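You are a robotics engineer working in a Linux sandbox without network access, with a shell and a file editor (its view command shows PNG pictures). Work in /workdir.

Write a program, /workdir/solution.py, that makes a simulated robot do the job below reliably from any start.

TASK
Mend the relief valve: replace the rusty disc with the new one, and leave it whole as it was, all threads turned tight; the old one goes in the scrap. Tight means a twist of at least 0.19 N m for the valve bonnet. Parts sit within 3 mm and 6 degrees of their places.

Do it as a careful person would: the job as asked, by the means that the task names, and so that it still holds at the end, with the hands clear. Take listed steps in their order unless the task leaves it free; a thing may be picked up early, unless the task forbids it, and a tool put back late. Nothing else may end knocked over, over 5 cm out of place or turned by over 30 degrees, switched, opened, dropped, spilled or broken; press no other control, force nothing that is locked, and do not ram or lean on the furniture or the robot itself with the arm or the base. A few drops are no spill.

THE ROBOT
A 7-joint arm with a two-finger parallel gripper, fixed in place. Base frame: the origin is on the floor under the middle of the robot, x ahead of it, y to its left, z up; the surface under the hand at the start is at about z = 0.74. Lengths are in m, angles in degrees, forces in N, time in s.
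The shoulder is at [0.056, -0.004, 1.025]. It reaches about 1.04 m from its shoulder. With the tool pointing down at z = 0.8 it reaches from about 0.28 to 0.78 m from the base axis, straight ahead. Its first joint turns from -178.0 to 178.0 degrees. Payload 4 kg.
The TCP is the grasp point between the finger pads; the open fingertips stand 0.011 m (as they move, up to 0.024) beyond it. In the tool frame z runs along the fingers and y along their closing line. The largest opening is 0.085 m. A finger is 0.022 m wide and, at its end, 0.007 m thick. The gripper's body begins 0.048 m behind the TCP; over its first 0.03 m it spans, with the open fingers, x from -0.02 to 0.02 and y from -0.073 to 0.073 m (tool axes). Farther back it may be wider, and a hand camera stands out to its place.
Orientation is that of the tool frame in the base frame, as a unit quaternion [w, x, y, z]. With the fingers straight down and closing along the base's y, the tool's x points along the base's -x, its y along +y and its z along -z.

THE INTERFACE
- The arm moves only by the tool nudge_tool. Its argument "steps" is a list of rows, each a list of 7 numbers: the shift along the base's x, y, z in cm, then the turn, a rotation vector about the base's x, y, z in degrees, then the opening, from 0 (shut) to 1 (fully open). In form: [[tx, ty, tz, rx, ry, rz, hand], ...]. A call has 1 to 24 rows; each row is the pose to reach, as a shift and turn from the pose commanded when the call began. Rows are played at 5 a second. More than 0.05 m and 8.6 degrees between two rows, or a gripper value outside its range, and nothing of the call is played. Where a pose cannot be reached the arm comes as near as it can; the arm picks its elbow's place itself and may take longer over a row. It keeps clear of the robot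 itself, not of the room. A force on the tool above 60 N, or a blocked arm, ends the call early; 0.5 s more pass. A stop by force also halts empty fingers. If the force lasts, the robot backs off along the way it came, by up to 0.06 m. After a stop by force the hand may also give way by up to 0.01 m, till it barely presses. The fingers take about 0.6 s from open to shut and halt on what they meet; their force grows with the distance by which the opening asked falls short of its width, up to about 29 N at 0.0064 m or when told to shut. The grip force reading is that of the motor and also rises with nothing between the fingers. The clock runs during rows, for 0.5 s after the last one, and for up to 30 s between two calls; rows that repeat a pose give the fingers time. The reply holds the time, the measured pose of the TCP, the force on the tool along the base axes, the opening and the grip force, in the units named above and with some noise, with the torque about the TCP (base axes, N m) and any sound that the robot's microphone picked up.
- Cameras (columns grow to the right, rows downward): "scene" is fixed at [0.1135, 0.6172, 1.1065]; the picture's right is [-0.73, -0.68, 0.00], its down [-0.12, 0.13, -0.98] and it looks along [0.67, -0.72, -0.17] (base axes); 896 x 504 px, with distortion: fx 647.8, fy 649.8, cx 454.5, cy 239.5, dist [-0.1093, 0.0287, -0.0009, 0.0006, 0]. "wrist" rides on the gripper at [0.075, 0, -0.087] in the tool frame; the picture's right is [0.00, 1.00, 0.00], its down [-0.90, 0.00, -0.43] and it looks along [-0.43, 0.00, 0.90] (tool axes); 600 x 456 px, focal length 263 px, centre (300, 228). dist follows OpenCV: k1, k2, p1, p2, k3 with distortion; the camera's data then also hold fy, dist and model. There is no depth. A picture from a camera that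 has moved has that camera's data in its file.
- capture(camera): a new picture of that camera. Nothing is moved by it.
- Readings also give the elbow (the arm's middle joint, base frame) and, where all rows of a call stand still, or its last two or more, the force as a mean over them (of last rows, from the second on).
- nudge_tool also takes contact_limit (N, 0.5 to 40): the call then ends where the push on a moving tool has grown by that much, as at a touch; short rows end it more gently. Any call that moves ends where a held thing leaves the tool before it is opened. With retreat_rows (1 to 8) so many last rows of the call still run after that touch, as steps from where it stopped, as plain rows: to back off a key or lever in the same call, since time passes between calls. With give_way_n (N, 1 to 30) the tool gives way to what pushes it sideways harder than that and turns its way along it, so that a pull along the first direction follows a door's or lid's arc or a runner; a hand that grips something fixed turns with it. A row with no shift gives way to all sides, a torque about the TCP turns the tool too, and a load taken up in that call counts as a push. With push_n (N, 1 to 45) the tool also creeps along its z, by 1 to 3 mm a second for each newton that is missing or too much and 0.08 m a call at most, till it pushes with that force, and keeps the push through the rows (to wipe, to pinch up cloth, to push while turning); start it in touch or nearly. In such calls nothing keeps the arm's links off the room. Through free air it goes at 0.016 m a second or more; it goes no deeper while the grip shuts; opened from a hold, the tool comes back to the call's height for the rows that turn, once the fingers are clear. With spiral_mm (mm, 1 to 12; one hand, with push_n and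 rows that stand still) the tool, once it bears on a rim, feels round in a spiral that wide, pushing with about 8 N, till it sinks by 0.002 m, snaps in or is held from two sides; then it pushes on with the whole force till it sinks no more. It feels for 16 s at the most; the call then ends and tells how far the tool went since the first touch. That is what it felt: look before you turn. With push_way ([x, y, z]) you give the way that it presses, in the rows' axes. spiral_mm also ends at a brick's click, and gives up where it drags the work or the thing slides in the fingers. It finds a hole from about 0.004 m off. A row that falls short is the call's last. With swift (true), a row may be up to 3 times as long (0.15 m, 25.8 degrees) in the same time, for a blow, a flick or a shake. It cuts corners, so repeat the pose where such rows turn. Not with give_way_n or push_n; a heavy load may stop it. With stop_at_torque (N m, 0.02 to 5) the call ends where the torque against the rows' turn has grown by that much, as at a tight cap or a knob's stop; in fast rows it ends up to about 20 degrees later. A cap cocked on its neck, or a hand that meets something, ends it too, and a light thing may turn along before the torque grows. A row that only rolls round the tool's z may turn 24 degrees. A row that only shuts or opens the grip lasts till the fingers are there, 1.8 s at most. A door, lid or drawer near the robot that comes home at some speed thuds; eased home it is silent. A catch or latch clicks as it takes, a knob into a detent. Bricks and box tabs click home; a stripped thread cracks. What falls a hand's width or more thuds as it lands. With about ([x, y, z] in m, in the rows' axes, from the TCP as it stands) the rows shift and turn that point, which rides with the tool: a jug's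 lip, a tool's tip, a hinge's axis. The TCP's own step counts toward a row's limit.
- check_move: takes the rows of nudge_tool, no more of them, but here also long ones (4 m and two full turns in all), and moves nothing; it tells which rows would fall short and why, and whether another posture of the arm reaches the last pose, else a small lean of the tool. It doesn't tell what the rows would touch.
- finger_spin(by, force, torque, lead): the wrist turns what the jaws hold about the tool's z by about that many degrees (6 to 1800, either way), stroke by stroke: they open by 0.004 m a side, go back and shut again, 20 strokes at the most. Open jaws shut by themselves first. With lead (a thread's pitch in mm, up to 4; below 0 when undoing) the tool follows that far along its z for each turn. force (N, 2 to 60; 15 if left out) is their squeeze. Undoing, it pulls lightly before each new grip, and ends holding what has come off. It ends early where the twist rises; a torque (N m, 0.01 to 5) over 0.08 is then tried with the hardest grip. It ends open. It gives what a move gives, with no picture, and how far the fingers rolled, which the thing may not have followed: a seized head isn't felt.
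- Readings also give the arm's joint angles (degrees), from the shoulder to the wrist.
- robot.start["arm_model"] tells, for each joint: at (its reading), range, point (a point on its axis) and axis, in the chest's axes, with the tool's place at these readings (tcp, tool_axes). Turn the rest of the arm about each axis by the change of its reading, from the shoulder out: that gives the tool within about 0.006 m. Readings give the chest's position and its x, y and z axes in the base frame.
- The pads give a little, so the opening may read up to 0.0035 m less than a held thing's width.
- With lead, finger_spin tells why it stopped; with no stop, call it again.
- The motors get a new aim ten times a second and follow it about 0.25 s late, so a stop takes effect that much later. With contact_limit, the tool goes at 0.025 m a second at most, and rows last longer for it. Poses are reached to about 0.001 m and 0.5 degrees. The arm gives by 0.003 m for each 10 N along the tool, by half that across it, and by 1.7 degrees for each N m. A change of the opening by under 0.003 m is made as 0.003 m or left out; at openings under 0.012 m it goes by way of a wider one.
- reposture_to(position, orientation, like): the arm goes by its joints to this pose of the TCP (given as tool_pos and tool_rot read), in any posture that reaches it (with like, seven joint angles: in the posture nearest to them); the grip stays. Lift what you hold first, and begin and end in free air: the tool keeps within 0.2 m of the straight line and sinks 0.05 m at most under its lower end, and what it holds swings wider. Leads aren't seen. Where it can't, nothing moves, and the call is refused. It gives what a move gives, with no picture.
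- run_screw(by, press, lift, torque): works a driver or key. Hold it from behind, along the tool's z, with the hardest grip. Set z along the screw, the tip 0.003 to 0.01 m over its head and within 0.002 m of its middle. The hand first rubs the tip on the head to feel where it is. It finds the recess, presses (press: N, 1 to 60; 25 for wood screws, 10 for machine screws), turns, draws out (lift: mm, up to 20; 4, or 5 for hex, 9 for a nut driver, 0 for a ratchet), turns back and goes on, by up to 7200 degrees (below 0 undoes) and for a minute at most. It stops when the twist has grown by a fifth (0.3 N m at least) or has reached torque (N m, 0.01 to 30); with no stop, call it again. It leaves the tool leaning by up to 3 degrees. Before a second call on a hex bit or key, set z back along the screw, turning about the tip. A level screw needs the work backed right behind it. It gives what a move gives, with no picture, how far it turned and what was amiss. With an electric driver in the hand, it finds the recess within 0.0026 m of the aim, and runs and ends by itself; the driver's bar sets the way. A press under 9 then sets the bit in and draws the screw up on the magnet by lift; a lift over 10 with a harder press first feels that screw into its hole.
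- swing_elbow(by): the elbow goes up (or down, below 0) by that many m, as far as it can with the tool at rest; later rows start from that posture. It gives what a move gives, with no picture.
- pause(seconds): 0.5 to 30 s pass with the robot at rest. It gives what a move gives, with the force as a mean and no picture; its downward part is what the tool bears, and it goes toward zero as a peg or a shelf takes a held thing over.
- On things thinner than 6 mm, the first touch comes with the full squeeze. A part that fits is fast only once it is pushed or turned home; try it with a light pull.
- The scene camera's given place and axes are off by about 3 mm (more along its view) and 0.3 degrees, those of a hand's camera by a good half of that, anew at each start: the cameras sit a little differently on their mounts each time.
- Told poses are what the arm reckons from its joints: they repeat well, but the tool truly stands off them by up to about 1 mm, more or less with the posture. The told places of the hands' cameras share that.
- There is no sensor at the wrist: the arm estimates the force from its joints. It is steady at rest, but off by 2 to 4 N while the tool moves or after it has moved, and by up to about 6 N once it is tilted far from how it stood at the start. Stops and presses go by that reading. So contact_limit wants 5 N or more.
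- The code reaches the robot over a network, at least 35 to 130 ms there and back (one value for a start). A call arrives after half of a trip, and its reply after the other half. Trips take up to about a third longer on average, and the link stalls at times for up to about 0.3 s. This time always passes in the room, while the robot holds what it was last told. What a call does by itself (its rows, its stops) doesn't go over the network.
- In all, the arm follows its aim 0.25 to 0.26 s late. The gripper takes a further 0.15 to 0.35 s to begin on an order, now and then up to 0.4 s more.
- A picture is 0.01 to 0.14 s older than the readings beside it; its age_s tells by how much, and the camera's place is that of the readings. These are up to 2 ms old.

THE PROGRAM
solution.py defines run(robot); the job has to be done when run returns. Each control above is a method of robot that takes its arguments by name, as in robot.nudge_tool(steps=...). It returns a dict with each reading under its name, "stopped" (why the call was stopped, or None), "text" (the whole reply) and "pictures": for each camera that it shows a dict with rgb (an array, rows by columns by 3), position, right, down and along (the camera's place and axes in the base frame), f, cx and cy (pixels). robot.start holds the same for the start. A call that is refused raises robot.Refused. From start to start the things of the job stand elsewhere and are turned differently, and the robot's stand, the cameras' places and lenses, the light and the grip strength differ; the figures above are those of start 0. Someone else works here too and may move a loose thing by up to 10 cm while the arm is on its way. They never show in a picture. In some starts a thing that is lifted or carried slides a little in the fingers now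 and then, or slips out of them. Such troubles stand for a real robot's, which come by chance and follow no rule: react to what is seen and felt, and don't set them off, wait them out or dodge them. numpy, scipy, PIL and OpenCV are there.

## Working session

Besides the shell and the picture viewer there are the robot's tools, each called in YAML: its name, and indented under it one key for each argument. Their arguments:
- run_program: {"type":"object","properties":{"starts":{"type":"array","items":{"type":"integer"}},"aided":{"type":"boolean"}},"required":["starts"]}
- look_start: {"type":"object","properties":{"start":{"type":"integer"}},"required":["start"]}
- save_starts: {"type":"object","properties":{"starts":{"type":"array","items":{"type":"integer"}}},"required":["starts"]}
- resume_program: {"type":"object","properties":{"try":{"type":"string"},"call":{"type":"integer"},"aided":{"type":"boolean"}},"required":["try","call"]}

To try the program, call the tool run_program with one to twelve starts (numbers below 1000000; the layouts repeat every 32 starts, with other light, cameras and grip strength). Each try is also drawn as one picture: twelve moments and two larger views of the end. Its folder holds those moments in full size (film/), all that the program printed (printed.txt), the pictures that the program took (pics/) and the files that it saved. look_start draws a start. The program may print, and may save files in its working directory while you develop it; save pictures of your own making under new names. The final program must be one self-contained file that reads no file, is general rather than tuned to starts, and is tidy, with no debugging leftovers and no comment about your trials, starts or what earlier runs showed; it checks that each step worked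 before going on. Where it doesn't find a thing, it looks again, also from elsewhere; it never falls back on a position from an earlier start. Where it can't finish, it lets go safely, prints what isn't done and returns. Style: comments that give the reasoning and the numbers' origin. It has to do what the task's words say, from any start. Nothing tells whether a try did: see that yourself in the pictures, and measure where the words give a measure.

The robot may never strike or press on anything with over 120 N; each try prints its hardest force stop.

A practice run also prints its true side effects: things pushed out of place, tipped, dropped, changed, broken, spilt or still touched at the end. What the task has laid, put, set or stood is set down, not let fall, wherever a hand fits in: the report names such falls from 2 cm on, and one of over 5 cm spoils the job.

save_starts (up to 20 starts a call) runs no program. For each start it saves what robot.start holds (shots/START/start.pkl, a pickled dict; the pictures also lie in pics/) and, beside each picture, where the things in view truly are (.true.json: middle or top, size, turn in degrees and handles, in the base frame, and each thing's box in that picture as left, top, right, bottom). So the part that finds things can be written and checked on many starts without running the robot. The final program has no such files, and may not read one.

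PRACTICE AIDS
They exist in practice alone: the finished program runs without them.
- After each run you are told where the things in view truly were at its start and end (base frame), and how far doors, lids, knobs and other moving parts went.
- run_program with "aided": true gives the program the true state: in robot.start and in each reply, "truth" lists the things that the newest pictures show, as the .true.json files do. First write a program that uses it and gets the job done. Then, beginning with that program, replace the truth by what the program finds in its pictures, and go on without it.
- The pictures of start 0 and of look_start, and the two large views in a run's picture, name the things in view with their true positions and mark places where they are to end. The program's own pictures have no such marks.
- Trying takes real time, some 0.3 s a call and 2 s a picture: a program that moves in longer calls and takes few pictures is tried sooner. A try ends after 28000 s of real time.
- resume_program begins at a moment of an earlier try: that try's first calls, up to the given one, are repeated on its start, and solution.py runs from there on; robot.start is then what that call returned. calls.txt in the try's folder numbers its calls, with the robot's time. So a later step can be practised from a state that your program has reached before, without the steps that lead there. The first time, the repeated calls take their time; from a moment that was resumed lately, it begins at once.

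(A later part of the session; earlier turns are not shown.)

View /tmp/b224.png

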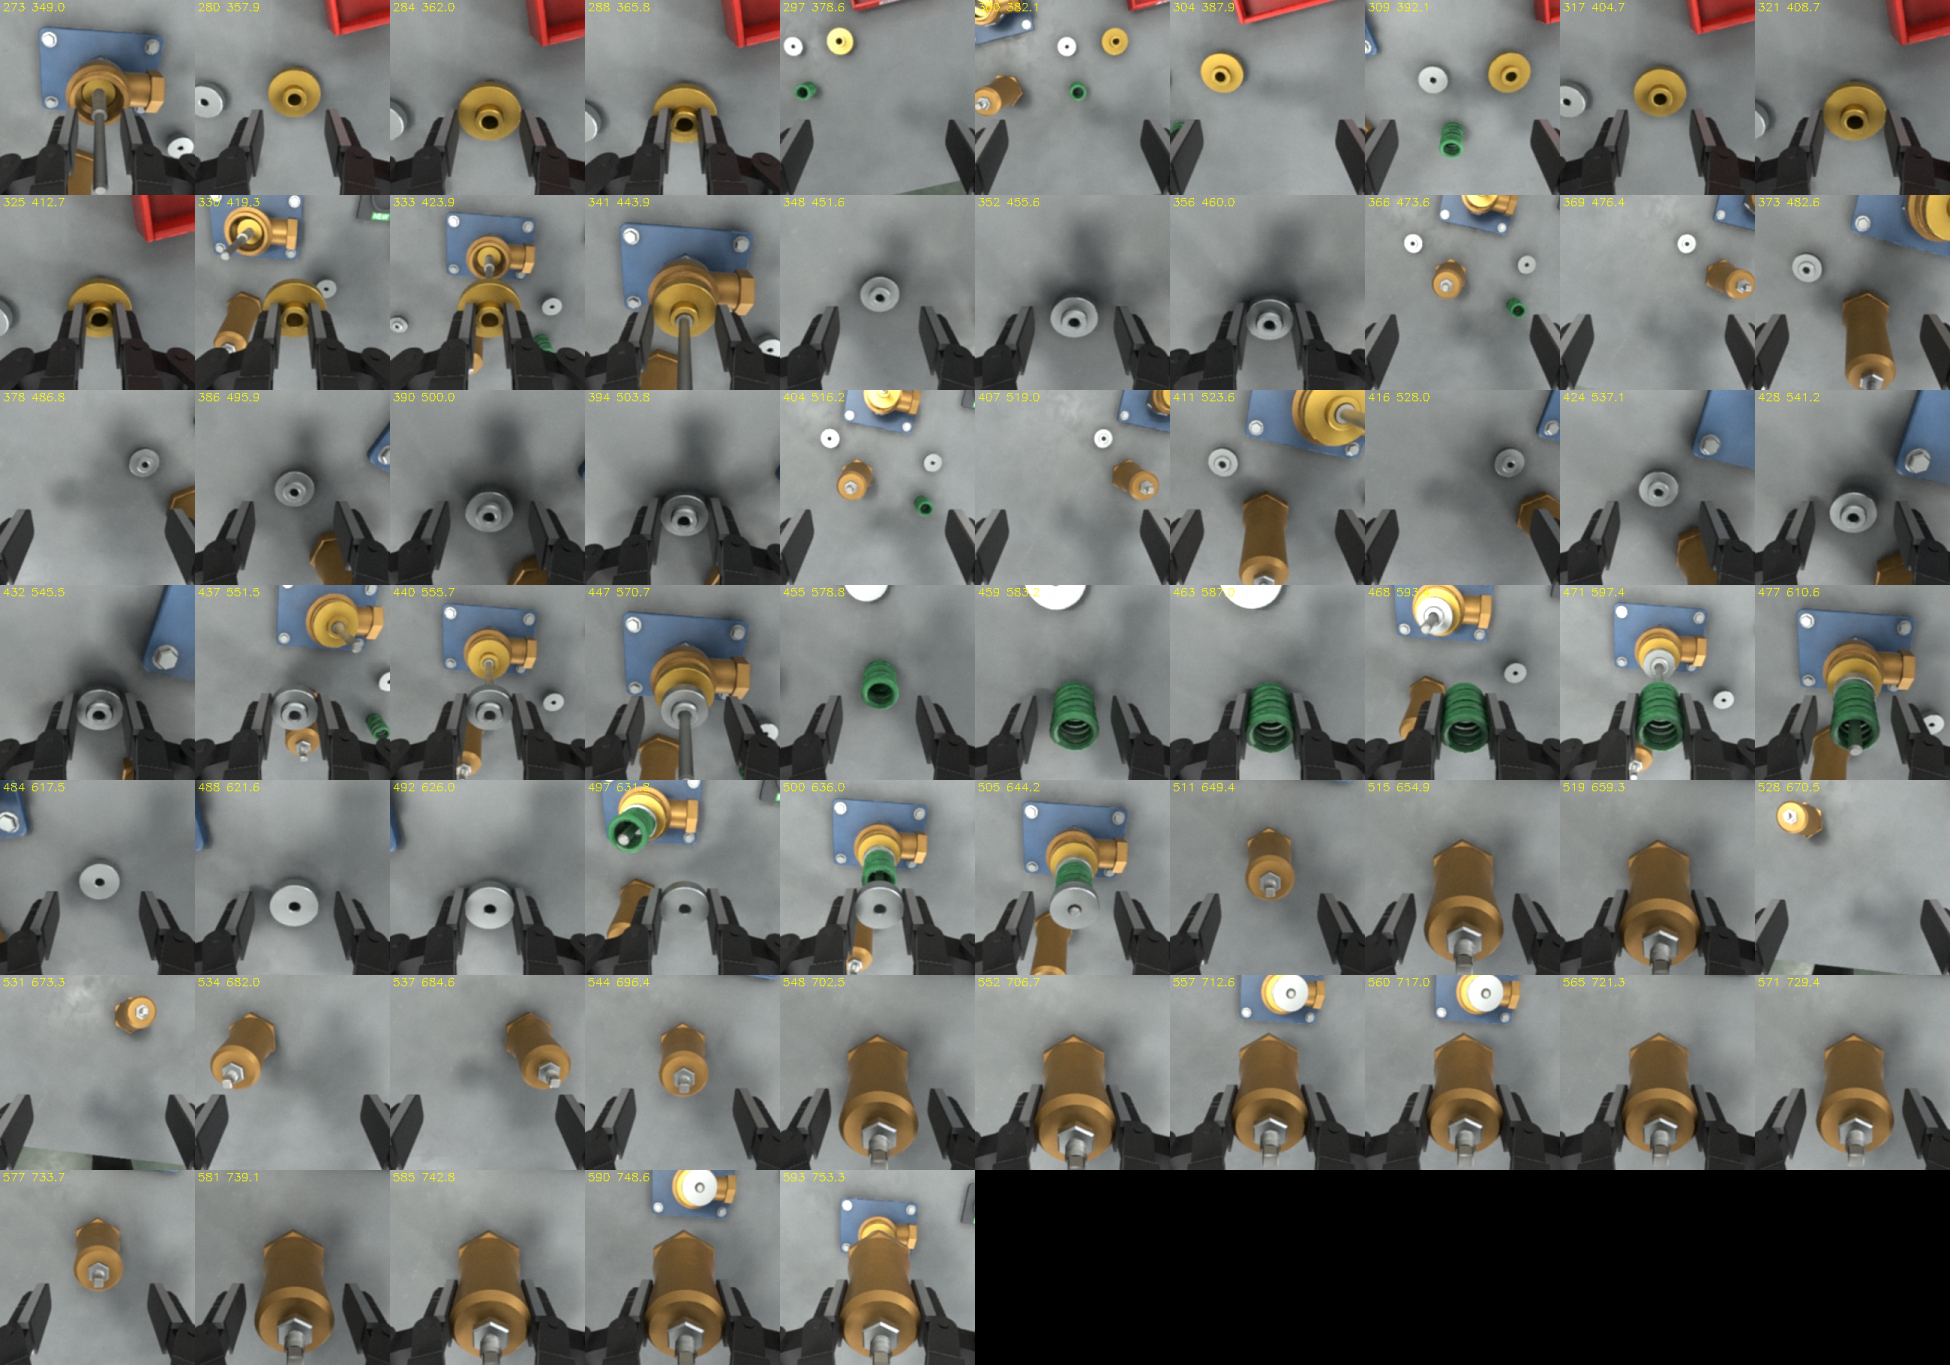

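View /tmp/b223.png

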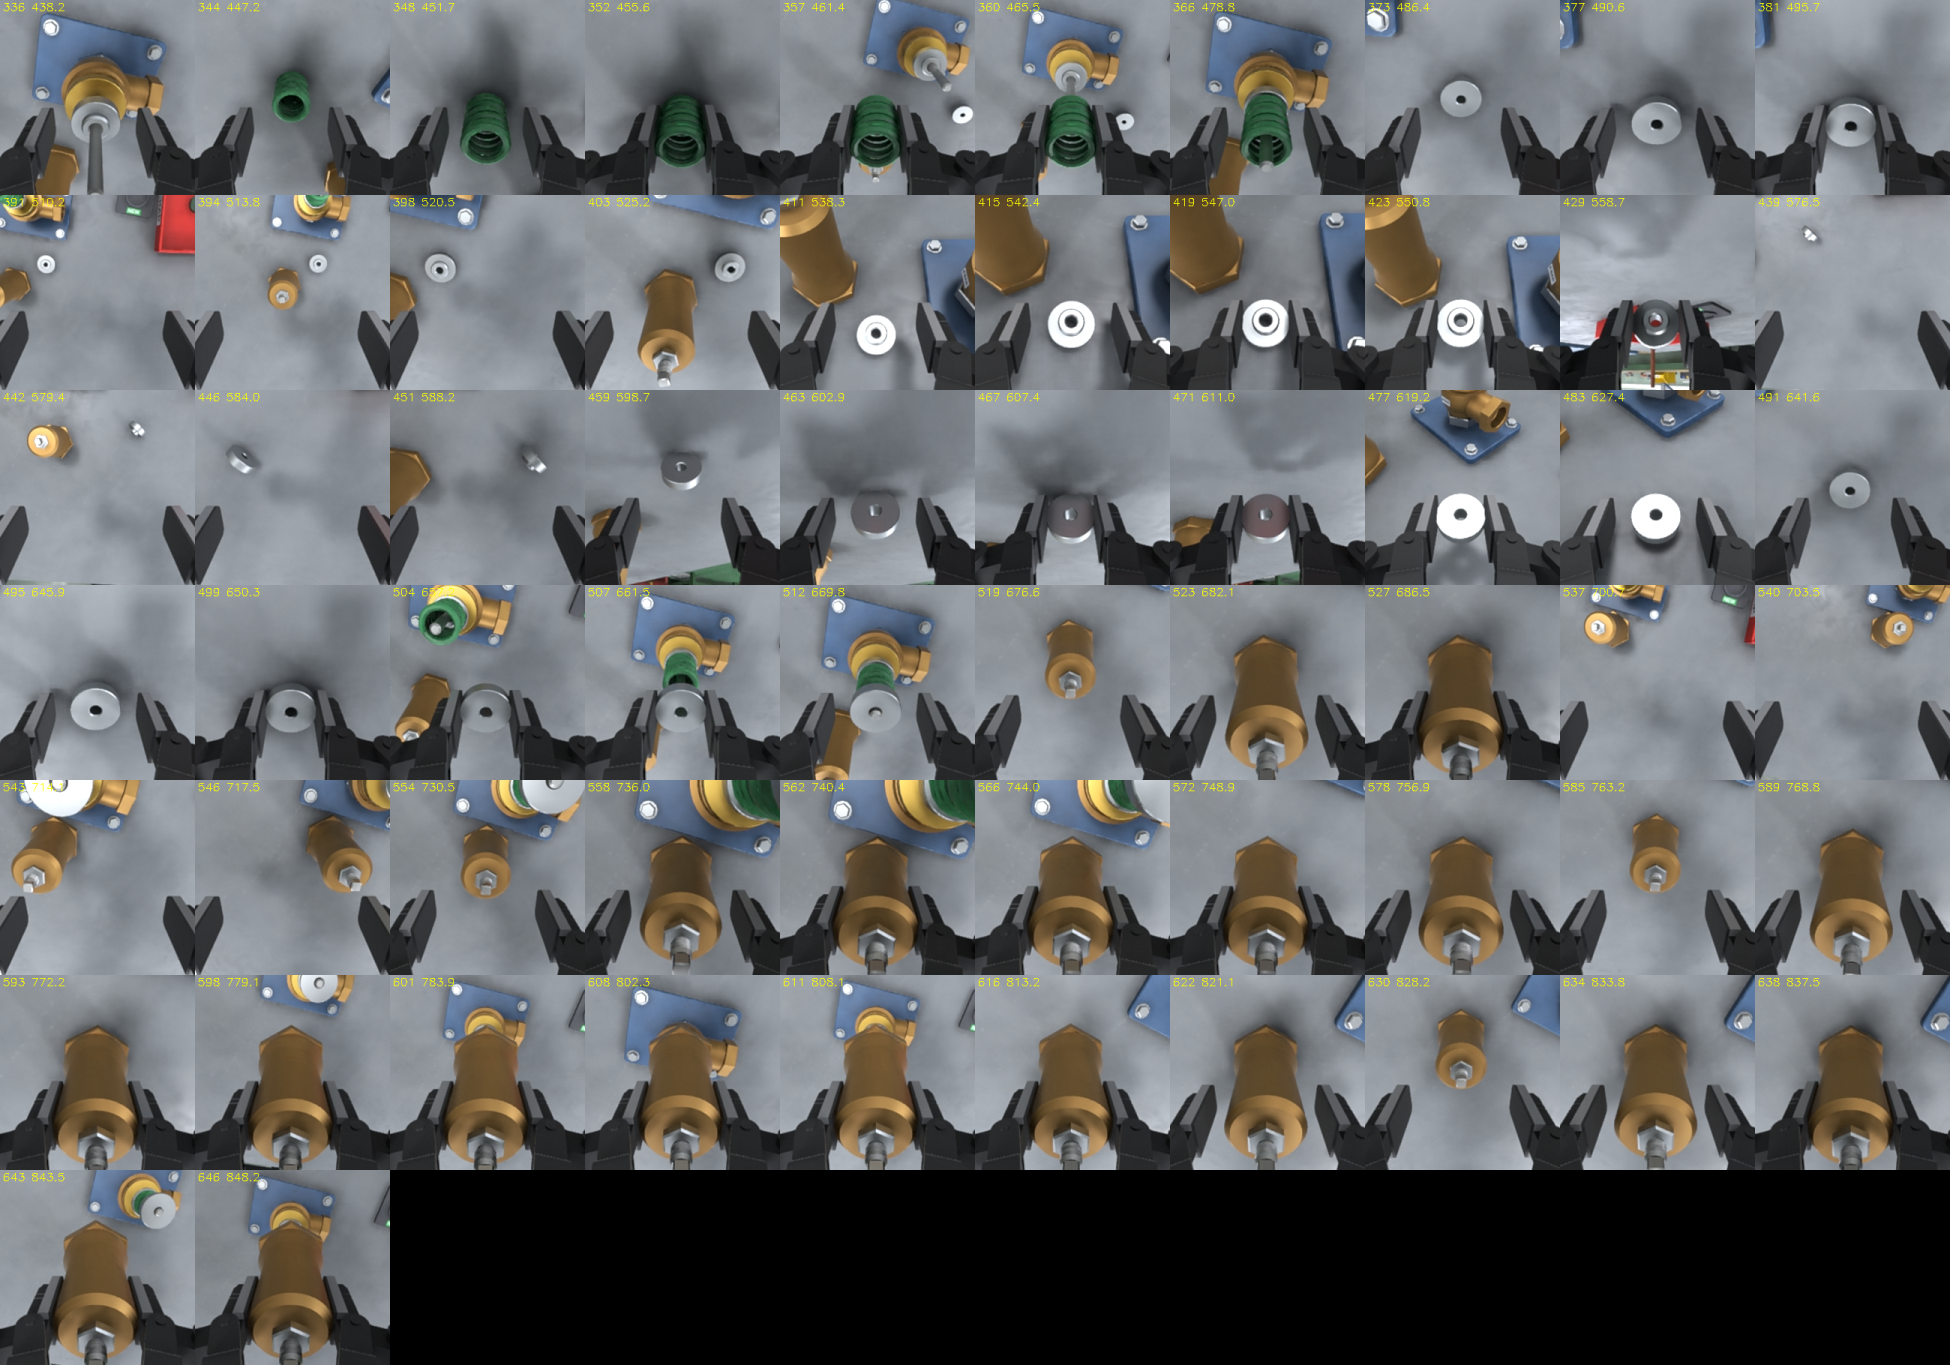

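View /tmp/b228.png

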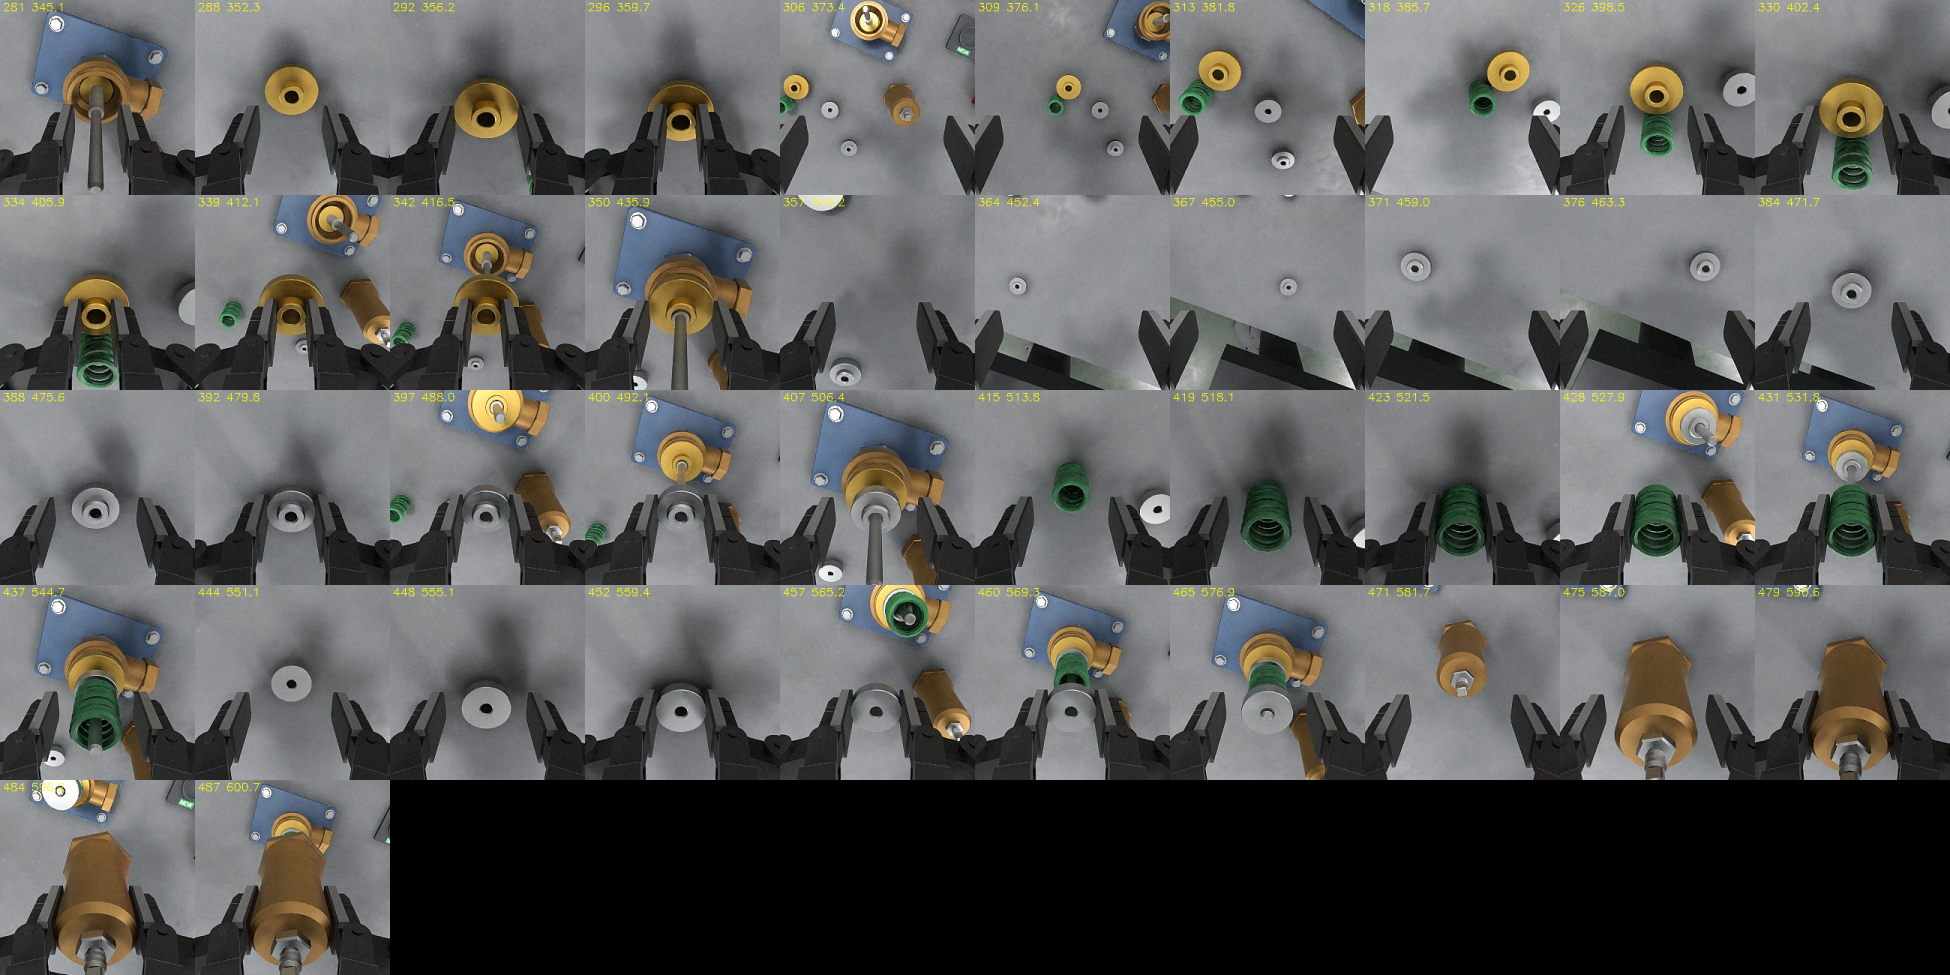

